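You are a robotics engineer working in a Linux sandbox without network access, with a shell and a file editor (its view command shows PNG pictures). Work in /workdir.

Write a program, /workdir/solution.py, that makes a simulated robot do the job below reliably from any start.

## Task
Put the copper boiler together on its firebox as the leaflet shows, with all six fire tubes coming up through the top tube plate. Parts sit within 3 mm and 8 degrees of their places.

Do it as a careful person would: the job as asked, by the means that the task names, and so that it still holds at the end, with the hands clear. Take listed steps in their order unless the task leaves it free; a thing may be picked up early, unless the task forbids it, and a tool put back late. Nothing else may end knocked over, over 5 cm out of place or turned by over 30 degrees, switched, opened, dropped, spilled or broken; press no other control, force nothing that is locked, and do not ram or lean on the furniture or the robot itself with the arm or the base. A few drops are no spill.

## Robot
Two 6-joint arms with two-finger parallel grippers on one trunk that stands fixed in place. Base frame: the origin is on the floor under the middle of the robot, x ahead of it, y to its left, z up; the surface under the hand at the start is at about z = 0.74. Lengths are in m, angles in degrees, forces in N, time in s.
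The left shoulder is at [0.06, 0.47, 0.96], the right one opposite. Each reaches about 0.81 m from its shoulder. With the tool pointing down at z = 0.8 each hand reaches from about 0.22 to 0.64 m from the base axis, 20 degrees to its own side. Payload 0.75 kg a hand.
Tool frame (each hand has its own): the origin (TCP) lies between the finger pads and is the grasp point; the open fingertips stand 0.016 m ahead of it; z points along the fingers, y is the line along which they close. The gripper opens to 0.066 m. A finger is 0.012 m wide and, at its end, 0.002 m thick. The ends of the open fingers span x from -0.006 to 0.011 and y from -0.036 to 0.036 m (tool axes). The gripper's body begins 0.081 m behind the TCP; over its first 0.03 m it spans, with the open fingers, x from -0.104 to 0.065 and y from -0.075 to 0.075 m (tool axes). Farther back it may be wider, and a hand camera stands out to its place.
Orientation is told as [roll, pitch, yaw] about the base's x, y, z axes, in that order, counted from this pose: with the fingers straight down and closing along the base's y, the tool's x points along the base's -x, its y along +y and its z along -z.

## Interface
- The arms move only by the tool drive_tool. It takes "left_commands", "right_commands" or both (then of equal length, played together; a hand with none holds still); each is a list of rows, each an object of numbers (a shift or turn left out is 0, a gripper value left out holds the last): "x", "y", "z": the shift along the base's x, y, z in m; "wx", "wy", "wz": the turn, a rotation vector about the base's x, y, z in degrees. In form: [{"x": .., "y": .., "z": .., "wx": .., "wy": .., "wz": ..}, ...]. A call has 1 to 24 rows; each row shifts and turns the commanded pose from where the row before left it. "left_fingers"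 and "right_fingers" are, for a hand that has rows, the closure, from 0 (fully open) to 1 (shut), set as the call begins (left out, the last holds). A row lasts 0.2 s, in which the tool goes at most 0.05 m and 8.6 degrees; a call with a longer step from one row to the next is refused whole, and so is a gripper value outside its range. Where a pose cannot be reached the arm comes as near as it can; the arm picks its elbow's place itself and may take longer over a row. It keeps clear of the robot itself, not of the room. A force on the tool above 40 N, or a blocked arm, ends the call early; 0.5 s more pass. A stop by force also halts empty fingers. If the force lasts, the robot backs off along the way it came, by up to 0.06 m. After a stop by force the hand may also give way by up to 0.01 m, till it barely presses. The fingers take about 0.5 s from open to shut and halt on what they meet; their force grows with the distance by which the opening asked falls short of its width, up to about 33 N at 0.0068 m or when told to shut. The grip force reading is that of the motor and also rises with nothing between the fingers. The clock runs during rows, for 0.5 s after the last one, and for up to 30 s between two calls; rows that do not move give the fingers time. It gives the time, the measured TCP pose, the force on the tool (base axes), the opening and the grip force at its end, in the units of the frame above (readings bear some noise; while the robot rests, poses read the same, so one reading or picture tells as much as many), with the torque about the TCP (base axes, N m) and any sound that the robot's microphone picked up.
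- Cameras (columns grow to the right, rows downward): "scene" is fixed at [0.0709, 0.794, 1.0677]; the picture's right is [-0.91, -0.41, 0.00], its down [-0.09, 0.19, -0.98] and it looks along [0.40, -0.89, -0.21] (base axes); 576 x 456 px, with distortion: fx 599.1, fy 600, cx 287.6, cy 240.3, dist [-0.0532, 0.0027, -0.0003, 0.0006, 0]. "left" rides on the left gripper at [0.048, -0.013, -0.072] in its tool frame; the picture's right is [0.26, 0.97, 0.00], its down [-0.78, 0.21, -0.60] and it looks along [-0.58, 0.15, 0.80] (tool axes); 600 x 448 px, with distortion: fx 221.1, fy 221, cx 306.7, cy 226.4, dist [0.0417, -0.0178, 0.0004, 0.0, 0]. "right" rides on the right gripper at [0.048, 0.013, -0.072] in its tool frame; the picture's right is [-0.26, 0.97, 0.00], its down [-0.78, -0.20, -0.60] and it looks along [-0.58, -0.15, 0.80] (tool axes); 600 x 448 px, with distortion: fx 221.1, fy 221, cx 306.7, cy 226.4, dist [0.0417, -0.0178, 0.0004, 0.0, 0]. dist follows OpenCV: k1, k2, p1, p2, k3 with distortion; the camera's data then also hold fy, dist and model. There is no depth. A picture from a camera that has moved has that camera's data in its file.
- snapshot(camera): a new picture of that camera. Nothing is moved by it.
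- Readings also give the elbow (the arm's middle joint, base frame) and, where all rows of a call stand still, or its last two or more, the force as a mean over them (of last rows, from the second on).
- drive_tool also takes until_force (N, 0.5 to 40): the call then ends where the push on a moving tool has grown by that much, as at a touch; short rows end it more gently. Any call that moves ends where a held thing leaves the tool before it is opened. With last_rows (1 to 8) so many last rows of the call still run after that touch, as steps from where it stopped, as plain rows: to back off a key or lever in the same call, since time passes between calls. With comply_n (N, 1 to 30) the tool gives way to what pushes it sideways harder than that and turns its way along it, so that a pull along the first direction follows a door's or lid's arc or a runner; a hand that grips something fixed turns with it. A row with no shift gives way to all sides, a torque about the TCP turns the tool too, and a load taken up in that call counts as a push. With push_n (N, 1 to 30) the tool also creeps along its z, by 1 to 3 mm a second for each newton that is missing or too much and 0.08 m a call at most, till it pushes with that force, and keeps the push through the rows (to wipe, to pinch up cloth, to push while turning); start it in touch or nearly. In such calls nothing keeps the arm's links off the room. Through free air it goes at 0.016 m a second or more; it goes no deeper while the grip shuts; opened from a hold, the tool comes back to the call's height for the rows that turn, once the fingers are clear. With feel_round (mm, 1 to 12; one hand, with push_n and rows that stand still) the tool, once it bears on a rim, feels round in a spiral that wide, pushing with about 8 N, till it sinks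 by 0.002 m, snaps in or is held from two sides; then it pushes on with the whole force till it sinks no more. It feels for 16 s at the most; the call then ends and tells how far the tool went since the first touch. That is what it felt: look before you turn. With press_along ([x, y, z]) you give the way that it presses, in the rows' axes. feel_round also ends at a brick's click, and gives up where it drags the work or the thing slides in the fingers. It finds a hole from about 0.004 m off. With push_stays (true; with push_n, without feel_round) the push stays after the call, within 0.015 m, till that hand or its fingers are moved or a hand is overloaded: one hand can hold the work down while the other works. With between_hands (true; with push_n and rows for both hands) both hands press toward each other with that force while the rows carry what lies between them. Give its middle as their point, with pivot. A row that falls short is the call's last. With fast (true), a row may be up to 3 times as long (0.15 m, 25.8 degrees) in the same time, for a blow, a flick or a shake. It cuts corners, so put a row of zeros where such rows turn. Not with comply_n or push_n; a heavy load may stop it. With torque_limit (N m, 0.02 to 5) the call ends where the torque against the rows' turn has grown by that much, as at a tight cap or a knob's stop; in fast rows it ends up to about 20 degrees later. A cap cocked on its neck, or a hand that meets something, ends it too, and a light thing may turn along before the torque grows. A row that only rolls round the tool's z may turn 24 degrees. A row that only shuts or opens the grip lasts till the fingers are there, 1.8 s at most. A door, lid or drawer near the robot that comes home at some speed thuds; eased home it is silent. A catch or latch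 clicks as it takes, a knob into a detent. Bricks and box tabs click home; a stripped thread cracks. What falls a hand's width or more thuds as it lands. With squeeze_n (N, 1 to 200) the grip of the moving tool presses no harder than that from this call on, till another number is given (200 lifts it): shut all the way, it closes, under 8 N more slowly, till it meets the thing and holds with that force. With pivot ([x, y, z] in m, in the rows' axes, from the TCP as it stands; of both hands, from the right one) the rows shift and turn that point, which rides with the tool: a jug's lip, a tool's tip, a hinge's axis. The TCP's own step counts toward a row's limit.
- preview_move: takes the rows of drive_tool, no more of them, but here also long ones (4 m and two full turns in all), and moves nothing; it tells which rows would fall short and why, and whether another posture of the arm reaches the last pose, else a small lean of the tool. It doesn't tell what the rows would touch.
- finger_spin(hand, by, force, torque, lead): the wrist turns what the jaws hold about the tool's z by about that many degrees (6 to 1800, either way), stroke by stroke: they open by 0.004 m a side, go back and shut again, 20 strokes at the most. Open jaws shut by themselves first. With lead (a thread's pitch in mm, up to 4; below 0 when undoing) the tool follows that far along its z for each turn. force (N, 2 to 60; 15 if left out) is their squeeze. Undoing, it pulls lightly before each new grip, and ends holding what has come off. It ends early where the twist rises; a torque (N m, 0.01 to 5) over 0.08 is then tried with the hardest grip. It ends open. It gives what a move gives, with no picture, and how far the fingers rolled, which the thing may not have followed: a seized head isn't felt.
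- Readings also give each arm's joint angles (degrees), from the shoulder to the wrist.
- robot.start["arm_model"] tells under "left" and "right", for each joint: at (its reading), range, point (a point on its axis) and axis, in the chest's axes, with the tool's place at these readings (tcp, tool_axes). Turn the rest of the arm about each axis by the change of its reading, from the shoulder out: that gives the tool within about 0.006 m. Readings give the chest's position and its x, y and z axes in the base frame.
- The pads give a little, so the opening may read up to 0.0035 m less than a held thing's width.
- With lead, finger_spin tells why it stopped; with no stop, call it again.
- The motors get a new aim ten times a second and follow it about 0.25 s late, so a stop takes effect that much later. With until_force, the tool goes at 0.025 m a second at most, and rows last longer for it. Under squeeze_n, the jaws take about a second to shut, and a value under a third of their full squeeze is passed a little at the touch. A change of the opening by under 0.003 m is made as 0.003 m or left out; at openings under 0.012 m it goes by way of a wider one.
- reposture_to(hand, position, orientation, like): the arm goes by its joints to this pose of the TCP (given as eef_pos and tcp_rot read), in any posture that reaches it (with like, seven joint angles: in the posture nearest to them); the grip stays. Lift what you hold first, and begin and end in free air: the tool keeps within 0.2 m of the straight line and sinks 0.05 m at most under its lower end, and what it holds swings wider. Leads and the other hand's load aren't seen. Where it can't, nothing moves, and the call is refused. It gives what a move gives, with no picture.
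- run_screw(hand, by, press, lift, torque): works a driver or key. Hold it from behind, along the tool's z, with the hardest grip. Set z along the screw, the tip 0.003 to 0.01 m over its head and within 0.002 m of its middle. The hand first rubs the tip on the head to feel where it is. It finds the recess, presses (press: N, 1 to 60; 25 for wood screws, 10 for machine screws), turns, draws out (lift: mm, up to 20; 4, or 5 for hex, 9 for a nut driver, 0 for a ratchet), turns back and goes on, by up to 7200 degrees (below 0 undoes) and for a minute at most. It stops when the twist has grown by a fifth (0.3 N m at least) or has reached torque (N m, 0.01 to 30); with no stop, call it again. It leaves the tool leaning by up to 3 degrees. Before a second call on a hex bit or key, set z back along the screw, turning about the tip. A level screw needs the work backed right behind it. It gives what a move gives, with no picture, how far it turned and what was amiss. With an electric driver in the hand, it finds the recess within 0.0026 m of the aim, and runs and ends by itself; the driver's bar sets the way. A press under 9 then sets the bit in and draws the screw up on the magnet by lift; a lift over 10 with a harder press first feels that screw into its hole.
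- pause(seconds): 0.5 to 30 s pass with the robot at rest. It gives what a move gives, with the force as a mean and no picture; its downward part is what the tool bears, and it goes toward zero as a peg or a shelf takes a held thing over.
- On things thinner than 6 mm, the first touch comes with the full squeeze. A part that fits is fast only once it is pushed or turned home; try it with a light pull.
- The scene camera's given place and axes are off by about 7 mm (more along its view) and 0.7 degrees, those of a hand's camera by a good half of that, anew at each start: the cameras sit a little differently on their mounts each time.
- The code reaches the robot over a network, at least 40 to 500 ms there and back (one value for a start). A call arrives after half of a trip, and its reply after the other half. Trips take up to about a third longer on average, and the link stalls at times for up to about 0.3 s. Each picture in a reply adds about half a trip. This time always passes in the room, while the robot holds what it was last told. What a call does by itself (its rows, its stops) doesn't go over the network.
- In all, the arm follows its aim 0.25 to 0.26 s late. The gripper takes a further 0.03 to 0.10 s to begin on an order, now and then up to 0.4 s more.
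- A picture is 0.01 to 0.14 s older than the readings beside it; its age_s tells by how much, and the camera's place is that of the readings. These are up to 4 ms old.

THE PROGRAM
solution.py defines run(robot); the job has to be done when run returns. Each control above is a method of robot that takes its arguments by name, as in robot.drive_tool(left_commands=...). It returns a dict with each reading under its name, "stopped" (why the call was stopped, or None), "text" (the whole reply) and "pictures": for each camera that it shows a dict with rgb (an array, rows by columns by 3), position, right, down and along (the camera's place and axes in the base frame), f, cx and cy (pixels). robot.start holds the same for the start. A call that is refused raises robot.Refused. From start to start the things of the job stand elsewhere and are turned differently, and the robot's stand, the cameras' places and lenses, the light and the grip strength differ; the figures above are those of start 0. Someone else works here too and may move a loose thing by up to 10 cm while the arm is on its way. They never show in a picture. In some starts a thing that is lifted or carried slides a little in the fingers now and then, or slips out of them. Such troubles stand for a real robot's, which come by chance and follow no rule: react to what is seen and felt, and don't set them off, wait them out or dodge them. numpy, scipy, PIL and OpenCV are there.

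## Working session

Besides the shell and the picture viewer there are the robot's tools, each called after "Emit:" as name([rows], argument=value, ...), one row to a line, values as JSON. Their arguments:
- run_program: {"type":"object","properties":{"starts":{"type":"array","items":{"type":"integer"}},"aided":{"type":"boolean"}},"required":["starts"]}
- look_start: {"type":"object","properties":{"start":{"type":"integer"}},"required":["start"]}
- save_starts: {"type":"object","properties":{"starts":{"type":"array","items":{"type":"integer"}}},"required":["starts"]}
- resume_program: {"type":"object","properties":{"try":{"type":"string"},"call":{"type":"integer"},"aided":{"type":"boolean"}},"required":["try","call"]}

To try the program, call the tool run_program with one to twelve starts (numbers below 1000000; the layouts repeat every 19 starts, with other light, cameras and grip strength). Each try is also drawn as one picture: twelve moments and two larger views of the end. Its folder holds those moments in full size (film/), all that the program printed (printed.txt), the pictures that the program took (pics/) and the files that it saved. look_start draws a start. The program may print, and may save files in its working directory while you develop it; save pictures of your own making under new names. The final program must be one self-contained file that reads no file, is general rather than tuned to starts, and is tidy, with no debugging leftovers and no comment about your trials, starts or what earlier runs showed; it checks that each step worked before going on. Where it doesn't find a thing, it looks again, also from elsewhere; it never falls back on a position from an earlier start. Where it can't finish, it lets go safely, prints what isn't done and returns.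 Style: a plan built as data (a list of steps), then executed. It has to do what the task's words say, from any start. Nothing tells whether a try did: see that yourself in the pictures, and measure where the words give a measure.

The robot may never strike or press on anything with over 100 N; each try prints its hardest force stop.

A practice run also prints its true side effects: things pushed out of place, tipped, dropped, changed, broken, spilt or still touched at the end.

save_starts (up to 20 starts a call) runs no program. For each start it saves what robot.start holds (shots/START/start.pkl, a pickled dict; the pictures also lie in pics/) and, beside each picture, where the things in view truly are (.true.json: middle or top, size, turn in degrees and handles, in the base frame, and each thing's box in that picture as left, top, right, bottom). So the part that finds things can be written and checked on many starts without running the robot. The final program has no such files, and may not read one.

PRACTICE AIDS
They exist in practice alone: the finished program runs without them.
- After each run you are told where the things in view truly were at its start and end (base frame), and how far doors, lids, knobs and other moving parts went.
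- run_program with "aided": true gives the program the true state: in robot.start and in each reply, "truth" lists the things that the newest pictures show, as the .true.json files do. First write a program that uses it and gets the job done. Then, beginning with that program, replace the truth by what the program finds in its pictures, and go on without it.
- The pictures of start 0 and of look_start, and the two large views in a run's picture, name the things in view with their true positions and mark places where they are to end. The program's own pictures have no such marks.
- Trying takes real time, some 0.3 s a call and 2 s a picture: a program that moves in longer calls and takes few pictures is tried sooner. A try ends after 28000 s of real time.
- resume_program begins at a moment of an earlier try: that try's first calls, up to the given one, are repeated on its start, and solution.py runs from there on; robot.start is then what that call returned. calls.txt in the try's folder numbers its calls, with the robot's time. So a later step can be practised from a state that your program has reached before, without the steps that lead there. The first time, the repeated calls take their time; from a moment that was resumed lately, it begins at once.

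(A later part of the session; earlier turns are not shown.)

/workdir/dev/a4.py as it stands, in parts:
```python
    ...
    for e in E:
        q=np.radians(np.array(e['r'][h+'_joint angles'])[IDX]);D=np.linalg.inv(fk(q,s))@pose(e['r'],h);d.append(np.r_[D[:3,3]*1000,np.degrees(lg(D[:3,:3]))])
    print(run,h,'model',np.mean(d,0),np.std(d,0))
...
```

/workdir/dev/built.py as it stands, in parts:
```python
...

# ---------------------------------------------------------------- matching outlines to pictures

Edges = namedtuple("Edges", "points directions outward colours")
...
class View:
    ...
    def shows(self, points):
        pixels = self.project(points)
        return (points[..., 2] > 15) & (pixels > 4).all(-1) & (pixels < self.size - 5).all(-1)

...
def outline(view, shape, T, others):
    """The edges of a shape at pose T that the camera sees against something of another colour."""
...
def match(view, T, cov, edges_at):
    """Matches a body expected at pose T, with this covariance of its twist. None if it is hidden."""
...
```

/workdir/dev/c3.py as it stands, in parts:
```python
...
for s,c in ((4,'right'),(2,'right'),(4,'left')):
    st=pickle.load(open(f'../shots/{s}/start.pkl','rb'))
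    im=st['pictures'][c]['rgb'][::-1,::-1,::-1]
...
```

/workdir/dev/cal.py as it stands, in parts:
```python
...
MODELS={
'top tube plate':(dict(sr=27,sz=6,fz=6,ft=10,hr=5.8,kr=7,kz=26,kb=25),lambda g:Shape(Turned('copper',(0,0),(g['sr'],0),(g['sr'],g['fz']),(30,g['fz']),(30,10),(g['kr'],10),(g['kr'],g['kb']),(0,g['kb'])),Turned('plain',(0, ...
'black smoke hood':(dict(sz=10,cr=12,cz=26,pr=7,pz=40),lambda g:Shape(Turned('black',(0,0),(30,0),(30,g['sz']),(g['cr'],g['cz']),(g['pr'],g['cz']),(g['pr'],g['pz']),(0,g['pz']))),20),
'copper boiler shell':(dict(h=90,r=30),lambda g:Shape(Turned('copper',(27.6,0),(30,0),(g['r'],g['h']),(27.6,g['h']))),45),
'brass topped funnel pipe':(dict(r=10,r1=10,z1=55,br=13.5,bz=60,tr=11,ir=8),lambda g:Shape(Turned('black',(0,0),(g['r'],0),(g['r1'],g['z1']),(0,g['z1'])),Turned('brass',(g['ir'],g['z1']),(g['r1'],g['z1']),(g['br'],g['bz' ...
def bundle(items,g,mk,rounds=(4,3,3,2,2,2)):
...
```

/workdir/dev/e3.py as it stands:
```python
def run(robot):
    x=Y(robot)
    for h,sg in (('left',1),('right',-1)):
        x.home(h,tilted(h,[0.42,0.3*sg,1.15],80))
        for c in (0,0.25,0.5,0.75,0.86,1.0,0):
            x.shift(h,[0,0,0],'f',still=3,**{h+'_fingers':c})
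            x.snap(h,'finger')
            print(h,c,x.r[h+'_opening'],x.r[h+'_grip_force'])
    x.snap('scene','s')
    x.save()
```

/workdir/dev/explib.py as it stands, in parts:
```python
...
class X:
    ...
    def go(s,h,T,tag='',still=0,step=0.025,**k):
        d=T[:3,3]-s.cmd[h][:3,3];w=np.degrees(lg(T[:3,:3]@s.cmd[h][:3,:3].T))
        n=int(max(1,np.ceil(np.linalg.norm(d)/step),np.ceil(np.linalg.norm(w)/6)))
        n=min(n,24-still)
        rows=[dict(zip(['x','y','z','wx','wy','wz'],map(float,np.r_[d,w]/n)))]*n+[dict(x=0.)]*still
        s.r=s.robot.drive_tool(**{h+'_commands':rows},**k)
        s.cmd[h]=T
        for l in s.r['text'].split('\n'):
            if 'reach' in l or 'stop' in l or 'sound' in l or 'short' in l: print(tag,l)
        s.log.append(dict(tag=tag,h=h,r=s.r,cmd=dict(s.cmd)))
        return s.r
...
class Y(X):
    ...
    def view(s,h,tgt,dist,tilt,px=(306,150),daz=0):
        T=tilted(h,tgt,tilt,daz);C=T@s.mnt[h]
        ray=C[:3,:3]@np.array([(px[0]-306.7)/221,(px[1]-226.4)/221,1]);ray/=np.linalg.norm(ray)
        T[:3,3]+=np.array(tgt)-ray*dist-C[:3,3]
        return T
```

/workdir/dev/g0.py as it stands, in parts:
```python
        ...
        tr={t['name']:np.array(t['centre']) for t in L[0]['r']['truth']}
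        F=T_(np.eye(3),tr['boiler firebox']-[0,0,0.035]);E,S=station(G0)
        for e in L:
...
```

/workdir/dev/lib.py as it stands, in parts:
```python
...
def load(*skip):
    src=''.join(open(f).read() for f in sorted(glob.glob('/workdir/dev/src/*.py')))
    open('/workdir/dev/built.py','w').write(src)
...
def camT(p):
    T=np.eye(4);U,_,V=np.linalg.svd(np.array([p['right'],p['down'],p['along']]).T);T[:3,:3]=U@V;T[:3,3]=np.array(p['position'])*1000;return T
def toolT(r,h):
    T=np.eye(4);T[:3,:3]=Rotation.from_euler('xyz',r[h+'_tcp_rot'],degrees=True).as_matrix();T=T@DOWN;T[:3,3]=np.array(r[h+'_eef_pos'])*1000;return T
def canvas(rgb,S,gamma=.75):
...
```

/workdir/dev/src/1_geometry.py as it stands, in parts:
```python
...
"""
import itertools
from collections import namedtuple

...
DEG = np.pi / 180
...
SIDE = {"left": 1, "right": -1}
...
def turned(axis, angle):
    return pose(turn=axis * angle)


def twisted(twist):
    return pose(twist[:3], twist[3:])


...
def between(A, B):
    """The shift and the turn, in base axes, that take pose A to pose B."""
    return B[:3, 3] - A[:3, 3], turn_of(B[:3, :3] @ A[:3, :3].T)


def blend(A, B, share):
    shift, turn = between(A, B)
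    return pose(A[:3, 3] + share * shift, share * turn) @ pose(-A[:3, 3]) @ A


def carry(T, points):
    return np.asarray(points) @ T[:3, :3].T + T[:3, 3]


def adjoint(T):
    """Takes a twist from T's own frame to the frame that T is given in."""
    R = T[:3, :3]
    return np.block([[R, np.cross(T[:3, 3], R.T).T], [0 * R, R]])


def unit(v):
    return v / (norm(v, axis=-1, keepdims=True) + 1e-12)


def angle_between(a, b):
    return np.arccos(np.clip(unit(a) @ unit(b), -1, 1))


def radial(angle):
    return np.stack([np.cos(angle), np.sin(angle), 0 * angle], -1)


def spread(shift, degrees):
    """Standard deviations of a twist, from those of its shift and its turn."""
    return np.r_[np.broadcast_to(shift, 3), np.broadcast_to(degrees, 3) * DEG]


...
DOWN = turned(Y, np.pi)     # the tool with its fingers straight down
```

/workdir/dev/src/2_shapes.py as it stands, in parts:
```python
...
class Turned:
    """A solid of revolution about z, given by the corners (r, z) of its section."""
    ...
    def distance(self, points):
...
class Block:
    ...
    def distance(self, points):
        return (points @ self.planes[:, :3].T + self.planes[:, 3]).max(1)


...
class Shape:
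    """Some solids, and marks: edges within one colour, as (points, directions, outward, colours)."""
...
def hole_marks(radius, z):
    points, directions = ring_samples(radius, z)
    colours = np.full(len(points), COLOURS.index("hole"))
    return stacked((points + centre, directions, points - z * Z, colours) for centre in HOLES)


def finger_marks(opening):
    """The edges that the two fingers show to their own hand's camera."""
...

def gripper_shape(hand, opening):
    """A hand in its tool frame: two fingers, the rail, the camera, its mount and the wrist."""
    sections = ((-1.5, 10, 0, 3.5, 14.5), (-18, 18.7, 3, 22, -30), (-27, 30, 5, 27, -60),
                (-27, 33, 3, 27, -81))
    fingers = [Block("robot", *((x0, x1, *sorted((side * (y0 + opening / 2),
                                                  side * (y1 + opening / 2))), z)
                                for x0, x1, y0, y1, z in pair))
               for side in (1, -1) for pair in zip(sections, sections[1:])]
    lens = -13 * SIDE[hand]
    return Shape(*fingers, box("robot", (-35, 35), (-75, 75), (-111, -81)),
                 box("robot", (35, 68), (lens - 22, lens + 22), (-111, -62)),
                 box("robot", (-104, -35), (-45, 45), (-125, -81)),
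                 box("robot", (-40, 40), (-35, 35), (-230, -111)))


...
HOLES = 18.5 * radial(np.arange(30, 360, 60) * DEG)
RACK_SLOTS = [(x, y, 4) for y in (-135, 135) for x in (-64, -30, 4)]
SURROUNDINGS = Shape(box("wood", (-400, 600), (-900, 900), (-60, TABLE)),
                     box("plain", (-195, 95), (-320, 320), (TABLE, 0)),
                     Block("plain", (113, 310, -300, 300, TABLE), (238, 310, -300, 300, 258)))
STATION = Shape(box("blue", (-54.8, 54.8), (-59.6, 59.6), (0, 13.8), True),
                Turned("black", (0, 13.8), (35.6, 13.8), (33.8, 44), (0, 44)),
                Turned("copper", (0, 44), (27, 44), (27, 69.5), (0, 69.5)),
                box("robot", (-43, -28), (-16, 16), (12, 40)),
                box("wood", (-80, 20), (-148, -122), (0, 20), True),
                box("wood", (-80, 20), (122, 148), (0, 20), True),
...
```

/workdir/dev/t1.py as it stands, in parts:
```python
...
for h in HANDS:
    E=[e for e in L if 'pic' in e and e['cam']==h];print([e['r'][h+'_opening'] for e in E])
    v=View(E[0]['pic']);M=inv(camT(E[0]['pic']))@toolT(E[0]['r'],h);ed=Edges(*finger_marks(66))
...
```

View /workdir/v/a.png

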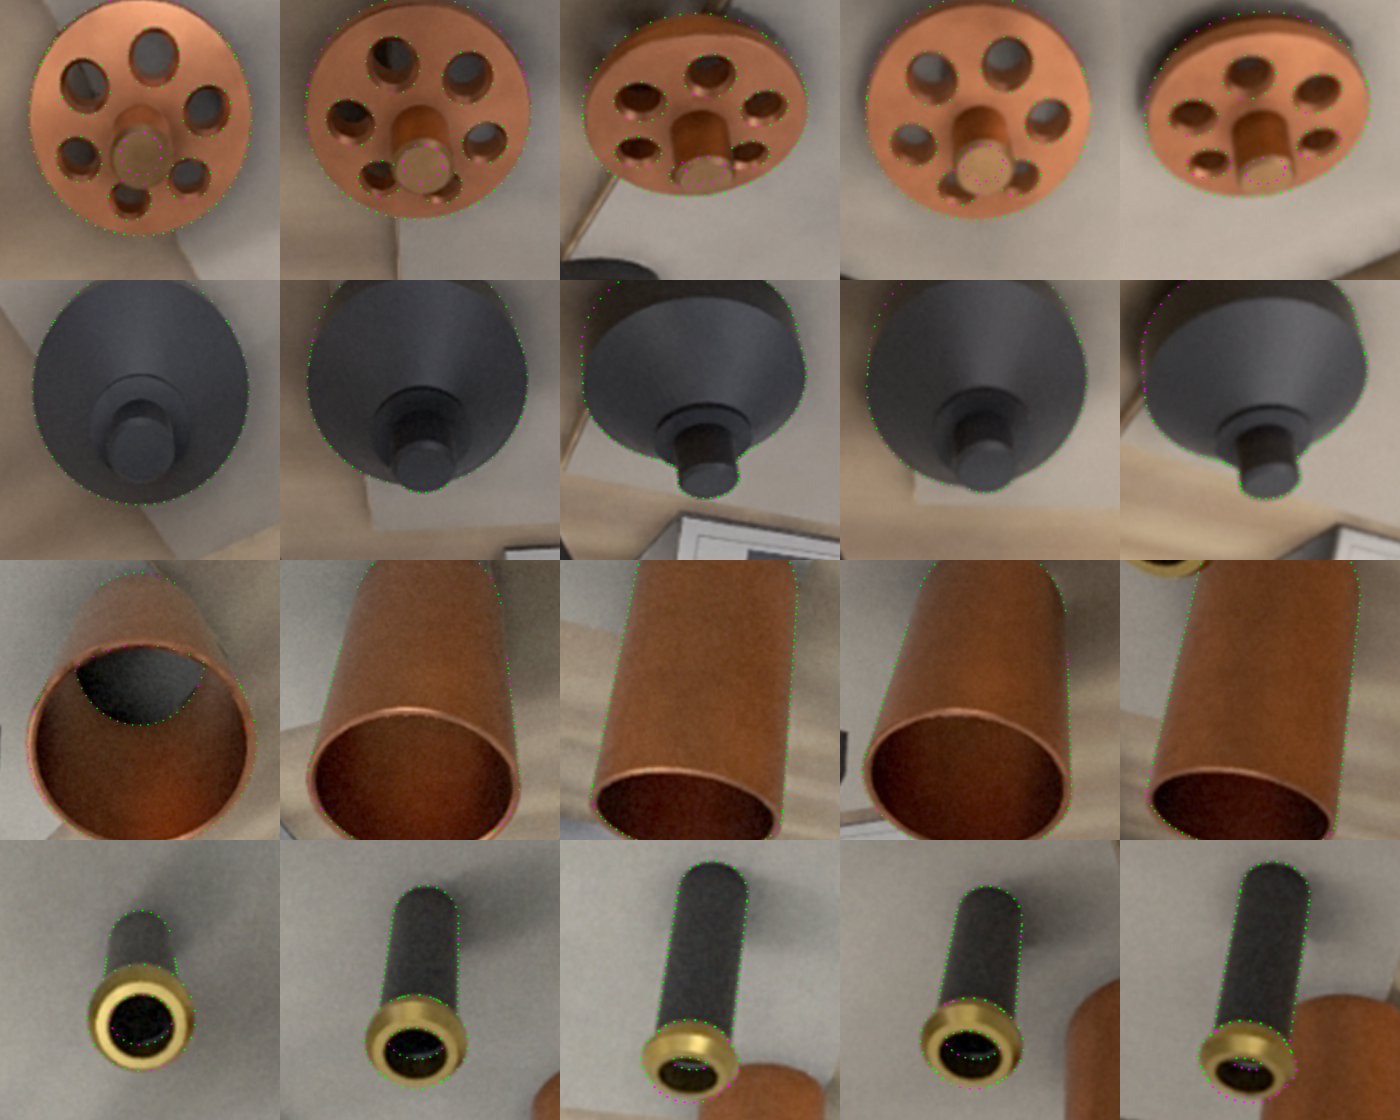

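```bash
cd /workdir/dev/src
cat >> 2_shapes.py <<'EOF'

# grip: the height on the part where the pads take it; width: how thick it is there;
# period: the turn that maps it onto itself, 0 if any does; reversible: either end may be down.
Kind = namedtuple("Kind", "label shape grip width period reversible")
TUBE = Kind("fire tube", Shape(Turned("copper", (0, .3), (4.35, .3), (4.35, 84.5), (0, 84.5))),
            77, 9, 0, True)
SHELL = Kind("shell", Shape(Turned("copper", (27.6, .3), (29.8, .3), (29.8, 89.7), (27.6, 89.7))),
             70, 60, 0, True)
PLATE = Kind("top tube plate",
             Shape(Turned("copper", (0, 0), (26.8, 0), (26.8, 6), (29.8, 6), (29.8, 9.8), (7.8, 9.8),
                          (7.8, 25.5), (0, 25.5)), marks=hole_marks(6, 9.8)),
             22.5, 16, 60 * DEG, False)
HOOD = Kind("smoke hood",
            Shape(Turned("black", (0, 0), (30, 0), (30, 12.1), (14.5, 25.3), (7.8, 28), (7.8, 39.3),
                         (0, 39.3))),
            37, 16, 0, False)
FUNNEL = Kind("funnel", Shape(Turned("black", (0, 0), (10, 0), (10, 55.6), (0, 55.6)),
                              Turned("brass", (0, 55.6), (10, 55.6), (12.7, 60.3), (9.8, 65), (0, 65))),
              42, 20, 0, False)

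# seat: where the part's foot ends, in the kit's frame; rim: the height of its foot where it starts
# to fit; over: the height from which it comes straight down; let_go: the height where it is freed.
Step = namedtuple("Step", "kind seat rim over let_go")
PLAN = [*(Step(TUBE, HOLES[hole] + 54 * Z, 70, 100, 60) for hole in (0, 5, 4, 3, 1, 2)),
        Step(SHELL, 44 * Z, 70, 155, 45),
        Step(PLATE, 128 * Z, 139, 165, 128),
        Step(HOOD, 138 * Z, 150, 178, 138),
        Step(FUNNEL, 166 * Z, 178, 200, 166)]
EOF
cat > 3_world.py <<'EOF'


# ---------------------------------------------------------------- the arms' geometry

SHOULDER = {hand: np.array([60, 470 * SIDE[hand], 960]) for hand in HANDS}
LINKS = ((0, 0, 0), (0, 0, 0), (59.55, 0, 300), (0, 0, 300), (0, 0, 0), (0, 0, 0))
WRIST_TO_TCP = 200
LOWEST = np.array([-165, -95, 22, -140, 14, -168]) * DEG     # the joint ranges that are used
HIGHEST = np.array([165, 66, 160, 140, 120, 168]) * DEG


def forward(hand, q):
    """The tool's pose at these joint angles, and each joint's twist in the base frame."""
    T, axes, points = pose(SHOULDER[hand]), [], []
    for link, axis, angle in zip(LINKS, (-SIDE[hand] * Z, Y, Y) + (-SIDE[hand] * Z, Y, -SIDE[hand] * Z), q):
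        T = T @ pose(link, axis * angle)
        axes.append(T[:3, :3] @ axis)
        points.append(T[:3, 3])
    return T @ pose(WRIST_TO_TCP * Z), np.c_[np.cross(points, axes), axes].T


def backward(hand, T):
    """The joint angles, with the elbow up, that give the tool this pose, or None."""
    x, y, z = T[:3, 3] - WRIST_TO_TCP * T[:3, 2] - SHOULDER[hand]
    upper, fore, crank = norm(LINKS[2]), LINKS[3][2], np.arctan2(LINKS[2][0], LINKS[2][2])
    cosine = (x * x + y * y + z * z - upper ** 2 - fore ** 2) / (2 * upper * fore)
    if abs(cosine) > 1:
        return None
    waist, bend = np.arctan2(y, x), np.arccos(cosine)
    lean = np.arctan2(np.hypot(x, y), z) - np.arctan2(fore * np.sin(bend), upper + fore * cosine)
    R = (turned(Z, waist) @ turned(Y, lean + bend))[:3, :3].T @ T[:3, :3]
    sign = -SIDE[hand]
    return np.array([sign * waist, lean - crank, bend + crank, sign * np.arctan2(R[1, 2], R[0, 2]),
                     np.arccos(np.clip(R[2, 2], -1, 1)), sign * np.arctan2(R[2, 1], -R[2, 0])])


def strain(q):
    """How awkward a posture is: 0 for an easy one, infinite outside the ranges."""
    if q is None or (q < LOWEST).any() or (q > HIGHEST).any():
        return np.inf
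    return (max(0, 50 - q[2] / DEG) / 15) ** 2 + (max(0, 35 - q[4] / DEG) / 12) ** 2 + .3 * q[3] ** 2


def levers(hand, q):
    """For the elbow, the wrist and the tool: their lever (m) about each joint under gravity."""
    T, twists = forward(hand, q)
    elbow = carry(pose(SHOULDER[hand], -SIDE[hand] * Z * q[0]) @ turned(Y, q[1]), LINKS[2])
    points = np.array([elbow, T[:3, 3] - WRIST_TO_TCP * T[:3, 2], T[:3, 3]])
    return -(twists[2] + points[:, 1:2] * twists[3] - points[:, :1] * twists[4]) / 1000


def flaw_effects(hand, q):
    """How far each flaw of an arm turns each joint: offsets, sag of its own, sag under a load."""
    lever, one = levers(hand, q), np.eye(6)
    sags = [one[joint] * lever[point, joint] for point, joint in SAGS]
    return np.vstack([one, sags, (one * lever[2])[1:5]]).T


SAGS = ((0, 1), (1, 1), (2, 1), (1, 2), (2, 2), (2, 3), (2, 4))     # (point, joint)
LOAD = slice(13, 17)
FLAW_SPREAD = np.r_[[2] * 6, [2] * 7, [0] * 4] * DEG
WANDER = spread(.5, .15)    # what the flaws leave unexplained of the tool's pose
WANDER_RANGE = 150          # the travel over which that changes
PICTURE_NOISE = spread((.0005, .0005, .005), .1)    # of a match; the shift is a share of the range


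# ---------------------------------------------------------------- what is where

class World:
    """A tree of frames under the base and the two arms, with one covariance for all their errors."""

    def __init__(self):
        self.cov = np.zeros((0, 0))
        self.slot, self.parent, self.local = {}, {}, {}
        self.joints, self.flaws = {}, {}

    def _reserve(self, name, sigma):
        if name not in self.slot:
            self.slot[name] = slice(len(self.cov), len(self.cov) + len(sigma))
            self.cov = np.pad(self.cov, (0, len(sigma)))
        self._forget(self.slot[name], sigma)

    def _forget(self, slot, sigma):
        self.cov[slot] = self.cov[:, slot] = 0
        self.cov[slot, slot] = np.diag(sigma ** 2)

    def add_arm(self, hand, q, mount):
        self._reserve(hand, FLAW_SPREAD)
        self.joints[hand], self.flaws[hand] = q, np.zeros(len(FLAW_SPREAD))
        self.put(hand + " tool", hand, pose(), WANDER)
        self.put(hand + " camera", hand + " tool", mount, spread(4, .45))

    def put(self, name, parent, local, sigma):
        """Sets a frame anew, at this pose in its parent."""
        self._reserve(name, sigma)
        self.parent[name], self.local[name] = parent, local

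    def frame(self, name):
        """A frame's pose, and its twist in the base frame for each error."""
        J = np.zeros((6, len(self.cov)))
        if name is None:
            return pose(), J
        if name in HANDS:
            effects = flaw_effects(name, self.joints[name])
            T, twists = forward(name, self.joints[name] + effects @ self.flaws[name])
            J[:, self.slot[name]] = twists @ effects
            return T, J
        T, J = self.frame(self.parent[name])
        T = T @ self.local[name]
        J[:, self.slot[name]] = adjoint(T)
        return T, J

    def pose(self, name):
        return self.frame(name)[0]

    def relative(self, name, base):
        """One frame's pose in another, and its twist there, in its own axes, for each error."""
        (A, J), (B, K) = self.frame(name), self.frame(base)
        return inv(B) @ A, adjoint(inv(A)) @ (J - K)

    def tool_at(self, hand, q):
        """Where the tool truly is when the joints read q."""
        return forward(hand, q + flaw_effects(hand, q) @ self.flaws[hand])[0] @ self.local[hand + " tool"]

    def joints_for(self, hand, T):
        """What the joints must read for the tool to be at T, or None."""
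        true = backward(hand, T @ inv(self.local[hand + " tool"]))
        if true is None:
            return None
        return true - flaw_effects(hand, true - self.flaws[hand][:6]) @ self.flaws[hand]

    def arm_moved(self, hand, q):
        shift, turn = between(forward(hand, self.joints[hand])[0], forward(hand, q)[0])
        kept = np.exp(-(norm(shift) + 150 * norm(turn)) / WANDER_RANGE)
        tool = hand + " tool"
        slot = self.slot[tool]
        self.joints[hand], self.local[tool] = q, blend(pose(), self.local[tool], kept)
        self.cov[slot] *= kept
        self.cov[:, slot] *= kept
        self.cov[slot, slot] += np.diag((1 - kept ** 2) * WANDER ** 2)

    def load_changed(self, hand, degrees_per_m):
        self.flaws[hand][LOAD] = 0
        start = self.slot[hand].start
        self._forget(slice(start + LOAD.start, start + LOAD.stop), np.full(4, degrees_per_m * DEG))

    def attach(self, name, parent):
        """From now on the frame moves with this parent."""
        self.local[name], rows = self.relative(name, parent)
        self.parent[name] = parent
        change = np.eye(len(self.cov))
        change[self.slot[name]] = rows
        self.cov = change @ self.cov @ change.T

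    def loosen(self, name, cov):
        self.cov[self.slot[name], self.slot[name]] += cov

    def correct(self, H, information, pull):
        """Takes in a measurement of the twist H x, given in information form."""
        gain = self.cov @ H.T @ inv(np.eye(len(H)) + information @ H @ self.cov @ H.T)
        error = gain @ pull
        self.cov -= gain @ information @ H @ self.cov
        self.cov = (self.cov + self.cov.T) / 2
        for name, slot in self.slot.items():
            if name in HANDS:
                self.flaws[name] += error[slot]
            else:
                self.local[name] = self.local[name] @ twisted(error[slot])
EOF
cat > 5_rig.py <<'EOF'


# ---------------------------------------------------------------- moving and looking

class Trouble(Exception):
    """Something did not go as meant."""


PAD = np.array([3.5, 0, 6])     # the middle of the pads in the tool frame
FULL_OPENING = 66
STICKY = np.array([1, 1, 1, 0, 0, 0], bool)     # the joints that have play


def orientation(angles):
    """The tool's turn for a roll, pitch and yaw as the robot tells them."""
    return pose(turn=Rotation.from_euler("xyz", angles, degrees=True).as_rotvec()) @ DOWN


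def read_pose(reply, hand):
    return pose(np.multiply(reply[hand + "_eef_pos"], 1000)) @ orientation(reply[hand + "_tcp_rot"])


def read_joints(reply, hand):
    """The joint angles, made finer with the pose that is read beside them."""
    q = np.delete(reply[hand + "_joint angles"], 2) * DEG
    T, twists = forward(hand, q)
    weight = 1 / spread(.1, .04)
    rows = np.vstack([adjoint(pose(-T[:3, 3])) @ twists * weight[:, None], np.eye(6) / (.035 * DEG)])
    miss = np.concatenate(between(T, read_pose(reply, hand)))
    return q + np.linalg.lstsq(rows, np.r_[miss * weight, np.zeros(6)], rcond=None)[0]


def read_mount(reply, picture, hand):
    T = pose(np.multiply(picture["position"], 1000))
    T[:3, :3] = Rotation.from_matrix(np.array([picture[k] for k in ("right", "down", "along")]).T).as_matrix()
    return inv(read_pose(reply, hand)) @ T


def usual_lag(q):
    """How far the command is ahead of each joint when that turns backward and forward."""
    out = .306 * np.sin(q[1] + .196) + .18 * np.sin(q[1] + q[2])
    return np.array([[-.14, -.8 - 5.1 * out, -.8, 0, -.1, 0], [.11, .38 - 1.6 * out, .2, 0, -.1, 0]]) * DEG


class Rig:
    """The robot's arms and cameras. It leads the joints through their play and keeps the world true."""

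    def __init__(self, robot):
        self.robot, self.world = robot, World()
        self.shapes = {}    # of the things whose places are known
        self.held = dict.fromkeys(HANDS)
        self.lag = {hand: np.zeros((2, 6)) for hand in HANDS}
        self.command, self.opening, self.reply = {}, {}, robot.start

    def wake(self, postures):
        """Takes the arms to these poses and measures how the cameras sit on them."""
        for hand in HANDS:
            self.jump(hand, postures[hand])
        self.reply = self.robot.pause(seconds=1)
        pictures = {hand: self.picture(hand) for hand in HANDS}
        for hand in HANDS:
            self.world.add_arm(hand, read_joints(self.reply, hand),
                               read_mount(self.reply, pictures[hand], hand))
        self.take_in(self.reply)

    def jump(self, hand, T):
        """Goes to a pose by the robot's own means, after which its command is known exactly."""
        angles = Rotation.from_matrix((T @ DOWN)[:3, :3]).as_euler("xyz", degrees=True)
        self.reply = self.robot.reposture_to(
            hand=hand, position=(T[:3, 3] / 1000).tolist(), orientation=angles.tolist(),
            like=np.insert(backward(hand, T) / DEG, 2, 0).tolist())
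        self.command[hand] = T

    def take_in(self, reply):
        self.reply = reply
        for hand in HANDS:
            self.world.arm_moved(hand, read_joints(reply, hand))
            self.opening[hand] = 1000 * reply[hand + "_opening"]

    def send(self, hand, poses, **options):
        """Commands these tool poses, one a row where the step allows it."""
        rows = []
        for T in poses:
            shift, turn = between(self.command[hand], T)
            count = 1 + int(max(norm(shift) / 48, norm(turn) / (8.3 * DEG)))
            values = (np.r_[shift / 1000, turn / DEG] / count).tolist()
            rows += [dict(zip(("x", "y", "z", "wx", "wy", "wz"), values))] * count
            self.command[hand] = T
        for first in range(0, len(rows), 24):
            self.take_in(self.robot.drive_tool(**{hand + "_commands": rows[first:first + 24]}, **options))
            if self.reply["stopped"]:
                q = self.world.joints[hand]
                self.command[hand] = forward(hand, q + (usual_lag(q) + self.lag[hand]).mean(0))[0]
                raise Trouble(f"the {hand} arm was stopped: {self.reply['stopped']}")

    def drive(self, hand, path, free=True):
        """Leads the joints along a path, then eases the command so that they stay.

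        In free air, what the joints miss their aim by corrects their lag.
        """
        def command(q, way):
            back, ahead = usual_lag(q) + self.lag[hand]
            return forward(hand, q + (ahead + back) / 2 + way * (ahead - back) / 2)[0]

        path = np.vstack([self.world.joints[hand], path])
        ways = np.sign(np.diff(path, axis=0)) * (abs(np.diff(path, axis=0)) > .004 * DEG)
        poses = [command(q, way) for q, way in zip(path[1:], ways)]
        self.send(hand, poses + poses[-1:] * 3 + [command(path[-1], 0)])
        if free:
            miss = np.clip(path[-1] - self.world.joints[hand], -DEG, DEG)
            share = np.where(STICKY, abs(ways[-1]) * (.55 + .25 * np.outer((-1, 1), ways[-1])), .8)
            self.lag[hand] += share * miss

    def line(self, hand, start, goal, step):
        """The joint path of a straight move of the tool, or None."""
        shift, turn = between(start, goal)
        count = 1 + int((norm(shift) + 200 * norm(turn)) / step)
        path = [self.world.joints_for(hand, blend(start, goal, (i + 1) / count)) for i in range(count)]
        slack = 6 * DEG
        if any(q is None or (q < LOWEST - slack).any() or (q > HIGHEST + slack / 2).any() for q in path):
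            return None
        return path

    def glide(self, hand, goal, step=8, free=True):
        path = self.line(hand, self.tool(hand), goal, step)
        if path is None:
            raise Trouble(f"the {hand} arm can't reach its aim")
        self.drive(hand, path, free)

    def grip(self, hand, opening):
        self.send(hand, [self.command[hand]] * 3,
                  **{hand + "_fingers": float(np.clip(1 - opening / FULL_OPENING, 0, 1))})

    def tool(self, hand):
        return self.world.pose(hand + " tool")

    def picture(self, hand):
        return self.robot.snapshot(camera=hand)["pictures"][hand]

    def bodies(self, without=()):
        """The known things and the hands, as (shape, pose)."""
        bodies = [(shape, self.world.pose(name)) for name, shape in self.shapes.items()
                  if name not in without]
        if "station" in self.shapes:
            bodies.append((SURROUNDINGS, self.world.pose("station")))
        return bodies + [(gripper_shape(hand, round(self.opening[hand])), self.tool(hand))
                         for hand in HANDS if hand not in without]

    def take_match(self, name, hand, found):
        T, H = self.world.relative(name, hand + " camera")
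        middle = carry(T, self.shapes[name].middle if name in self.shapes else PAD)
        sight = pose(middle, unit(np.cross(Z, middle)) * angle_between(Z, middle))
        noise = adjoint(inv(T) @ sight) * PICTURE_NOISE * np.repeat((norm(middle), 1), 3)
        soften = inv(np.eye(6) + found.information @ noise @ noise.T)
        self.world.correct(H, soften @ found.information, soften @ found.pull)

    def see_fingers(self, hand, view):
        """Measures how the camera sits over the fingers."""
        marks = Edges(*finger_marks(self.opening[hand]))
        T, H = self.world.relative(hand + " tool", hand + " camera")
        found = match(view, T, H @ self.world.cov @ H.T,
                      lambda at: Edges(*(column[view.shows(carry(at, marks.points))] for column in marks)))
        if found and found.quality > .7:
            self.take_match(hand + " tool", hand, found)
        return bool(found and found.quality > .7)

    def compare(self, name, hand, view, doubt=0):
        """Matches a known thing to a picture, allowing it this much more covariance."""
        T, H = self.world.relative(name, hand + " camera")
        to_camera = inv(self.world.pose(hand + " camera"))
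        others = [(shape, to_camera @ at) for shape, at in self.bodies(without=[name])]
        return match(view, T, H @ self.world.cov @ H.T + doubt,
                     lambda at: outline(view, self.shapes[name], at, others))

    def see(self, name, hand, view, jolt=None):
        """Updates the world from one thing in a picture: True if it is there, None if it is hidden.

        A jolt is the covariance of a sudden shift that the thing may have had.
        """
        found = self.compare(name, hand, view)
        if found is None:
            return None
        if jolt is not None and found.quality < .92:
            shifted = self.compare(name, hand, view, jolt)
            if shifted and shifted.quality > max(found.quality + .08, .6) and shifted.count > .6 * found.count:
                self.world.loosen(name, jolt)
                found = shifted
        if found.quality > .55:
            self.take_match(name, hand, found)
        return found.quality > .55
EOF
cat > 6_moves.py <<'EOF'


# ---------------------------------------------------------------- choosing poses and ways

Grasp = namedtuple("Grasp", "hand name tool in_hand place")
TRAVEL_GAP = 14
BACK_OFF = 32


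def gap_between(a, A, b, B):
    T = inv(B) @ A
    apart = norm(carry(T, a.middle) - b.middle) - a.radius - b.radius
    if apart > 40:
        return apart
    return min(b.distance(carry(T, a.cloud)).min(), a.distance(carry(inv(T), b.cloud)).min())


def gap(moving, T, bodies):
    """The least distance from the (shape, pose in the tool)s, with the tool at T, to the bodies."""
    return min(gap_between(shape, T @ at, *body) for shape, at in moving for body in bodies)


def facing(azimuth, tilt):
    """The tool's turn with the fingers tilted from straight down toward this azimuth."""
    return turned(Z, azimuth) @ turned(Y, -tilt) @ DOWN


def heading(hand, point):
    x, y, _ = point - SHOULDER[hand]
    return np.arctan2(y, x)


def raised(T, height):
    return pose(height * Z) @ T


def backed(T, distance):
    return T @ pose(-distance * Z)


def hand_at(hand, opening):
    return [(gripper_shape(hand, round(opening)), pose())]


def wide_opening(kind):
    return min(kind.width + 18, FULL_OPENING)


def free_opening(kind):
    return min(kind.width + (6 if kind is TUBE else 8), FULL_OPENING)


class Planner:
    """Picks grasps, viewpoints and ways that the arms reach and that keep clear of things."""

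    def __init__(self, rig):
        self.rig, self.world = rig, rig.world

    def strain(self, hand, *poses):
        return max(strain(backward(hand, T)) for T in poses)

    def travel(self, hand, goal):
        """Takes the tool up, over and down to a pose, as low as the things in between allow."""
        rig, part = self.rig, self.rig.held[hand]
        moving = hand_at(hand, rig.opening[hand])
        moving += [(rig.shapes[part], self.world.local[part])] if part else []
        bodies, start = rig.bodies(without=[hand, part]), rig.tool(hand)
        gaps = [min(TRAVEL_GAP, gap(moving, T, bodies) - 1.5) for T in (start, goal)]

        def keeps(path, least):
            return all(gap(moving, self.world.tool_at(hand, q), bodies) > least for q in path)

        for height in np.arange(min(start[2, 3], goal[2, 3]), 1130, 15):
            first, last = (raised(T, max(0, height - T[2, 3])) for T in (start, goal))
            up, down = rig.line(hand, start, first, 12), rig.line(hand, last, goal, 12)
            a, b = (self.world.joints_for(hand, T) for T in (first, last))
            if up is None or down is None or b is None:
                continue
            count = 2 + int(norm((b - a) * (500, 500, 400, 150, 200, 100)) / 22)
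            over = a + (b - a) * (.5 - .5 * np.cos(np.linspace(0, np.pi, count + 1)[1:, None]))
            least = min(gaps) if first[2, 3] == start[2, 3] or last[2, 3] == goal[2, 3] else TRAVEL_GAP
            if keeps(over, min(least, TRAVEL_GAP)) and keeps(up, gaps[0]) and keeps(down, gaps[1]):
                for path, needed in ((up, height > start[2, 3]), (over, True), (down, height > goal[2, 3])):
                    if needed:
                        rig.drive(hand, path)
                return
        raise Trouble(f"the {hand} hand has no free way")

    def viewpoints(self, hand, target, distance, tilt, azimuth, avoid=()):
        """Free tool poses whose camera looks at the target, those nearest to the wish first."""
        mount, options = self.world.local[hand + " camera"], []
        ray = mount[:3, :3] @ unit(np.array([0, -.39, 1]))
        for far, lean, turn in itertools.product(distance + np.arange(0, 121, 30), np.arange(0, 61, 10) * DEG,
                                                 np.arange(-60, 61, 15) * DEG):
            T = facing(heading(hand, target) + turn, lean)
            T[:3, 3] = target - carry(T, mount[:3, 3] + far * ray)
            off = angle_between(radial(heading(hand, target) + turn), radial(azimuth))
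            cost = (far - distance) / 40 + ((lean - tilt) / (15 * DEG)) ** 2 + (off / (20 * DEG)) ** 2
            options.append((cost + self.strain(hand, T, raised(T, 20)), T))
        bodies = self.rig.bodies(without=HANDS) + list(avoid)
        for cost, T in sorted(options, key=lambda option: option[0]):
            if cost < np.inf and gap(hand_at(hand, FULL_OPENING), T, bodies) > 30:
                yield T

    def placings(self, hand, step, in_hand):
        """(cost, the part's pose when let go) for the turns about its axis that the arm reaches."""
        station, options = self.world.pose("station"), []
        for turn in np.arange(0, 2 * np.pi - 1e-6, step.kind.period or 15 * DEG):
            part = station @ pose((*step.seat[:2], step.let_go), turn * Z)
            T = part @ inv(in_hand)
            cost = self.strain(hand, T)
            if cost < np.inf:
                cost = max(cost, self.strain(hand, raised(T, step.over + 10 - step.let_go)))
                off = angle_between(T[:3, 2] * (1, 1, 0), radial(heading(hand, T[:3, 3])))
                options.append((cost + (off / (35 * DEG)) ** 2, part))
        return sorted((option for option in options if option[0] < np.inf), key=lambda option: option[0])

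    def best_placing(self, hand, name, step, in_hand, limit=np.inf):
        """The cheapest placing where the opened fingers keep clear, as (cost, the part's pose)."""
        best, bodies = (limit, None), self.rig.bodies(without=[*HANDS, name])
        for cost, part in self.placings(hand, step, in_hand):
            if cost < best[0]:
                room = gap(hand_at(hand, free_opening(step.kind)), part @ inv(in_hand), bodies)
                if room > .5 and cost + max(0, 4 - room) / 2 < best[0]:
                    best = (cost + max(0, 4 - room) / 2, part)
        return best

    def grips(self, name, kind):
        """(cost, the part's pose, the tool's pose in the part) for the ways to take hold of a part."""
        part, height = self.world.pose(name), 2 * kind.shape.middle[2]
        ends = [part, part @ pose(height * Z, np.pi * X)] if kind.reversible else [part]
        for end, lean, flip, turn in itertools.product(
                ends, np.arange(20, 91, 10) * DEG, (0, np.pi), np.arange(0, 360, 15) * DEG):
            T = facing(turn, lean) @ turned(Z, flip)
            T[:3, 3] = kind.grip * Z - carry(T, PAD)
            if end[2, 2] > -.5 and (end @ T)[2, 2] < -.15:
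                yield ((lean - 30 * DEG) / (25 * DEG)) ** 2 + flip, end, T

    def best_grasp(self, names, step, hands=HANDS):
        """The best way to take one of these parts such that the same hold can put it in place."""
        options = [(cost + self.strain(hand, end @ T), hand, name, end, T)
                   for name in names for cost, end, T in self.grips(name, step.kind) for hand in hands]
        best, placings = (np.inf, None), {}
        for cost, hand, name, end, T in sorted(options, key=lambda option: option[0]):
            if cost >= best[0]:
                break
            key = (hand, *(T[2] if not step.kind.period else T[:3, :3].ravel()).round(3))
            if key not in placings:
                placings[key] = self.best_placing(hand, name, step, inv(T))
            tool, (more, place) = end @ T, placings[key]
            cost += more + max(0, self.strain(hand, backed(tool, BACK_OFF), raised(tool, 60)) - 3)
            if cost < best[0]:
                moving, bodies = hand_at(hand, wide_opening(step.kind)), self.rig.bodies(without=[*HANDS, name])
                room = min(gap(moving, backed(tool, back), bodies) for back in (0, BACK_OFF / 2, BACK_OFF))
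                own = gap(moving, tool, [(step.kind.shape, end)])
                if room > 1 and own > 0 and cost + max(0, 8 - room) / 2 < best[0]:
                    best = (cost + max(0, 8 - room) / 2, Grasp(hand, name, inv(self.world.pose(name)) @ tool, inv(T), place))
        if best[1] is None:
            raise Trouble(f"no hand can take the {step.kind.label}")
        return best[1]
EOF
python3 - <<'EOF'
s=open('1_geometry.py').read()
s=s.replace("import itertools\n","import functools\nimport itertools\n")
open('1_geometry.py','w').write(s)
s=open('2_shapes.py').read()
s=s.replace("def gripper_shape(","@functools.lru_cache(maxsize=None)\ndef gripper_shape(")
open('2_shapes.py','w').write(s)
EOF
cd ..; cat > t2.py <<'EOF'
from lib import *
import json
KIND={'copper fire tube':TUBE,'copper boiler shell':SHELL,'top tube plate':PLATE,'black smoke hood':HOOD,'brass topped funnel pipe':FUNNEL}
for s in map(int,sys.argv[1:]):
    st=pickle.load(open(f'../shots/{s}/start.pkl','rb'));tr={}
    for f in glob.glob(f'../shots/{s}/pics/*.true.json'):
        for t in json.load(open(f))['things']: tr[t['name']]=t
    class R: start=st
    rig=Rig(R);w=rig.world
    for h in HANDS:
        q=read_joints(st,h);assert norm(backward(h,forward(h,q)[0])-q)<1e-6
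        w.add_arm(h,q,read_mount(st,st['pictures'][h],h));rig.opening[h]=66
    fb=np.array(tr['boiler firebox']['centre'])*1000-35*Z
    w.put('station',None,pose(fb),spread(1,1));rig.shapes['station']=STATION;names={}
    for i,p in enumerate(RACK_SLOTS): w.put('t%d'%i,'station',pose(p),spread(1,1));rig.shapes['t%d'%i]=TUBE.shape;names['t%d'%i]=TUBE
    for n,k in KIND.items():
        if k is not TUBE and n in tr:
            t=tr[n];Rr=turned(Z,t['yaw']*DEG)@turned(Y,(90 if t['tilt']>45 else 0)*DEG)
            if t['tilt']>45: print(t)
            w.put(n,None,pose(np.array(t['centre'])*1000)@Rr@pose(-k.shape.middle+Z*(2 if t['tilt']>5 else 0)),spread(1,1));rig.shapes[n]=k.shape;names[n]=k
    P=Planner(rig);out=[];t0=time.time()
    for step in PLAN:
        c=[n for n,k in names.items() if k is step.kind]
        if not c: continue
        try: g=P.best_grasp(c,step)
        except Trouble as e: out.append(str(e));continue
        place=P.best_placing(g.hand,g.name,step,g.in_hand)[1];T=place@inv(g.in_hand);q=backward(g.hand,raised(T,step.over-step.let_go))/DEG
        out.append('%s%s a%d%s q3=%d q5=%d'%(g.hand[0].upper(),g.name[-2:],round(np.arccos(-T[2,2])/DEG),'F' if T[2,0]>0 else '',q[2],q[4]))
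        w.put(g.name,'station',pose(step.seat),spread(1,1));del names[g.name]
    print(s,fb[:2],' | '.join(out),'%.1fs'%(time.time()-t0))
EOF
python3 t2.py 8 0 4 9 11 15
```

```text
8 [ 485.00 -133.00] Rt2 a30 q3=85 q5=40 | Rt3 a20 q3=75 q5=58 | Rt1 a30 q3=93 q5=37 | Rt4 a20 q3=79 q5=60 | Lt5 a50 q3=45 q5=34 | Rt0 a20 q3=80 q5=55 | Rll a50 q3=94 q5=44 | Rte a30 q3=89 q5=40 | Rod a30 q3=86 q5=44 | Rpe a30 q3=82 q5=49 2.4s
0 [485.00 -33.00] Rt0 a30 q3=62 q5=49 | Rt2 a20 q3=49 q5=68 | Rt1 a30 q3=73 q5=44 | Lt3 a30 q3=47 q5=56 | Lt5 a30 q3=54 q5=53 | no hand can take the fire tube | Lll a40 q3=56 q5=46 | Rte a30 q3=66 q5=51 | Rod a30 q3=64 q5=53 | Lpe a40 q3=54 q5=48 2.6s
4 [435.00 -83.00] Rt2 a30 q3=86 q5=39 | Rt1 a20 q3=78 q5=55 | Rt0 a20 q3=84 q5=52 | Lt3 a40 q3=58 q5=41 | Lt4 a30 q3=48 q5=56 | Rt5 a20 q3=81 q5=54 | Lll a40 q3=52 q5=47 | Rte a30 q3=89 q5=42 | Rod a30 q3=87 q5=44 | Lpe a40 q3=49 q5=50 3.0s
9 [385.00 -33.00] Lt4 a30 q3=72 q5=45 | Rt3 a20 q3=77 q5=55 | Rt5 a30 q3=93 q5=37 | Lt0 a40 q3=83 q5=31 | Lt1 a40 q3=84 q5=38 | Rt2 a20 q3=79 q5=54 | Lll a30 q3=67 q5=53 | Rte a30 q3=86 q5=45 | Rod a30 q3=85 q5=45 | Lpe a30 q3=64 q5=56 3.5s
{'name': 'brass topped funnel pipe', 'centre': [0.333, 0.271, 0.752], 'size': [0.027, 0.027, 0.065], 'yaw': 11.0, 'tilt': 89, 'foot_top_z': [0.734, 0.77], 'box': [356, 127, 402, 148]}
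11 [435.00 -83.00] Rt2 a30 q3=86 q5=39 | Rt1 a20 q3=78 q5=55 | Rt0 a20 q3=84 q5=52 | Lt3 a40 q3=58 q5=41 | Lt4 a30 q3=48 q5=56 | Rt5 a20 q3=81 q5=54 | Lll a40 q3=52 q5=47 | Rte a30 q3=89 q5=42 | Rod a30 q3=87 q5=44 | Lpe a50 q3=61 q5=39 3.2s
{'name': 'brass topped funnel pipe', 'centre': [0.311, 0.271, 0.752], 'size': [0.027, 0.027, 0.065], 'yaw': -149.0, 'tilt': 89, 'foot_top_z': [0.734, 0.77], 'box': [382, 131, 428, 157]}
15 [435.00 -83.00] Rt2 a30 q3=86 q5=39 | Rt1 a20 q3=78 q5=55 | Rt0 a20 q3=84 q5=52 | Lt3 a40 q3=58 q5=41 | Lt4 a30 q3=48 q5=56 | Rt5 a20 q3=81 q5=54 | Lll a40 q3=52 q5=47 | Rte a30 q3=89 q5=42 | Rod a30 q3=87 q5=44 | Lpe a50 q3=61 q5=39 3.1s
```

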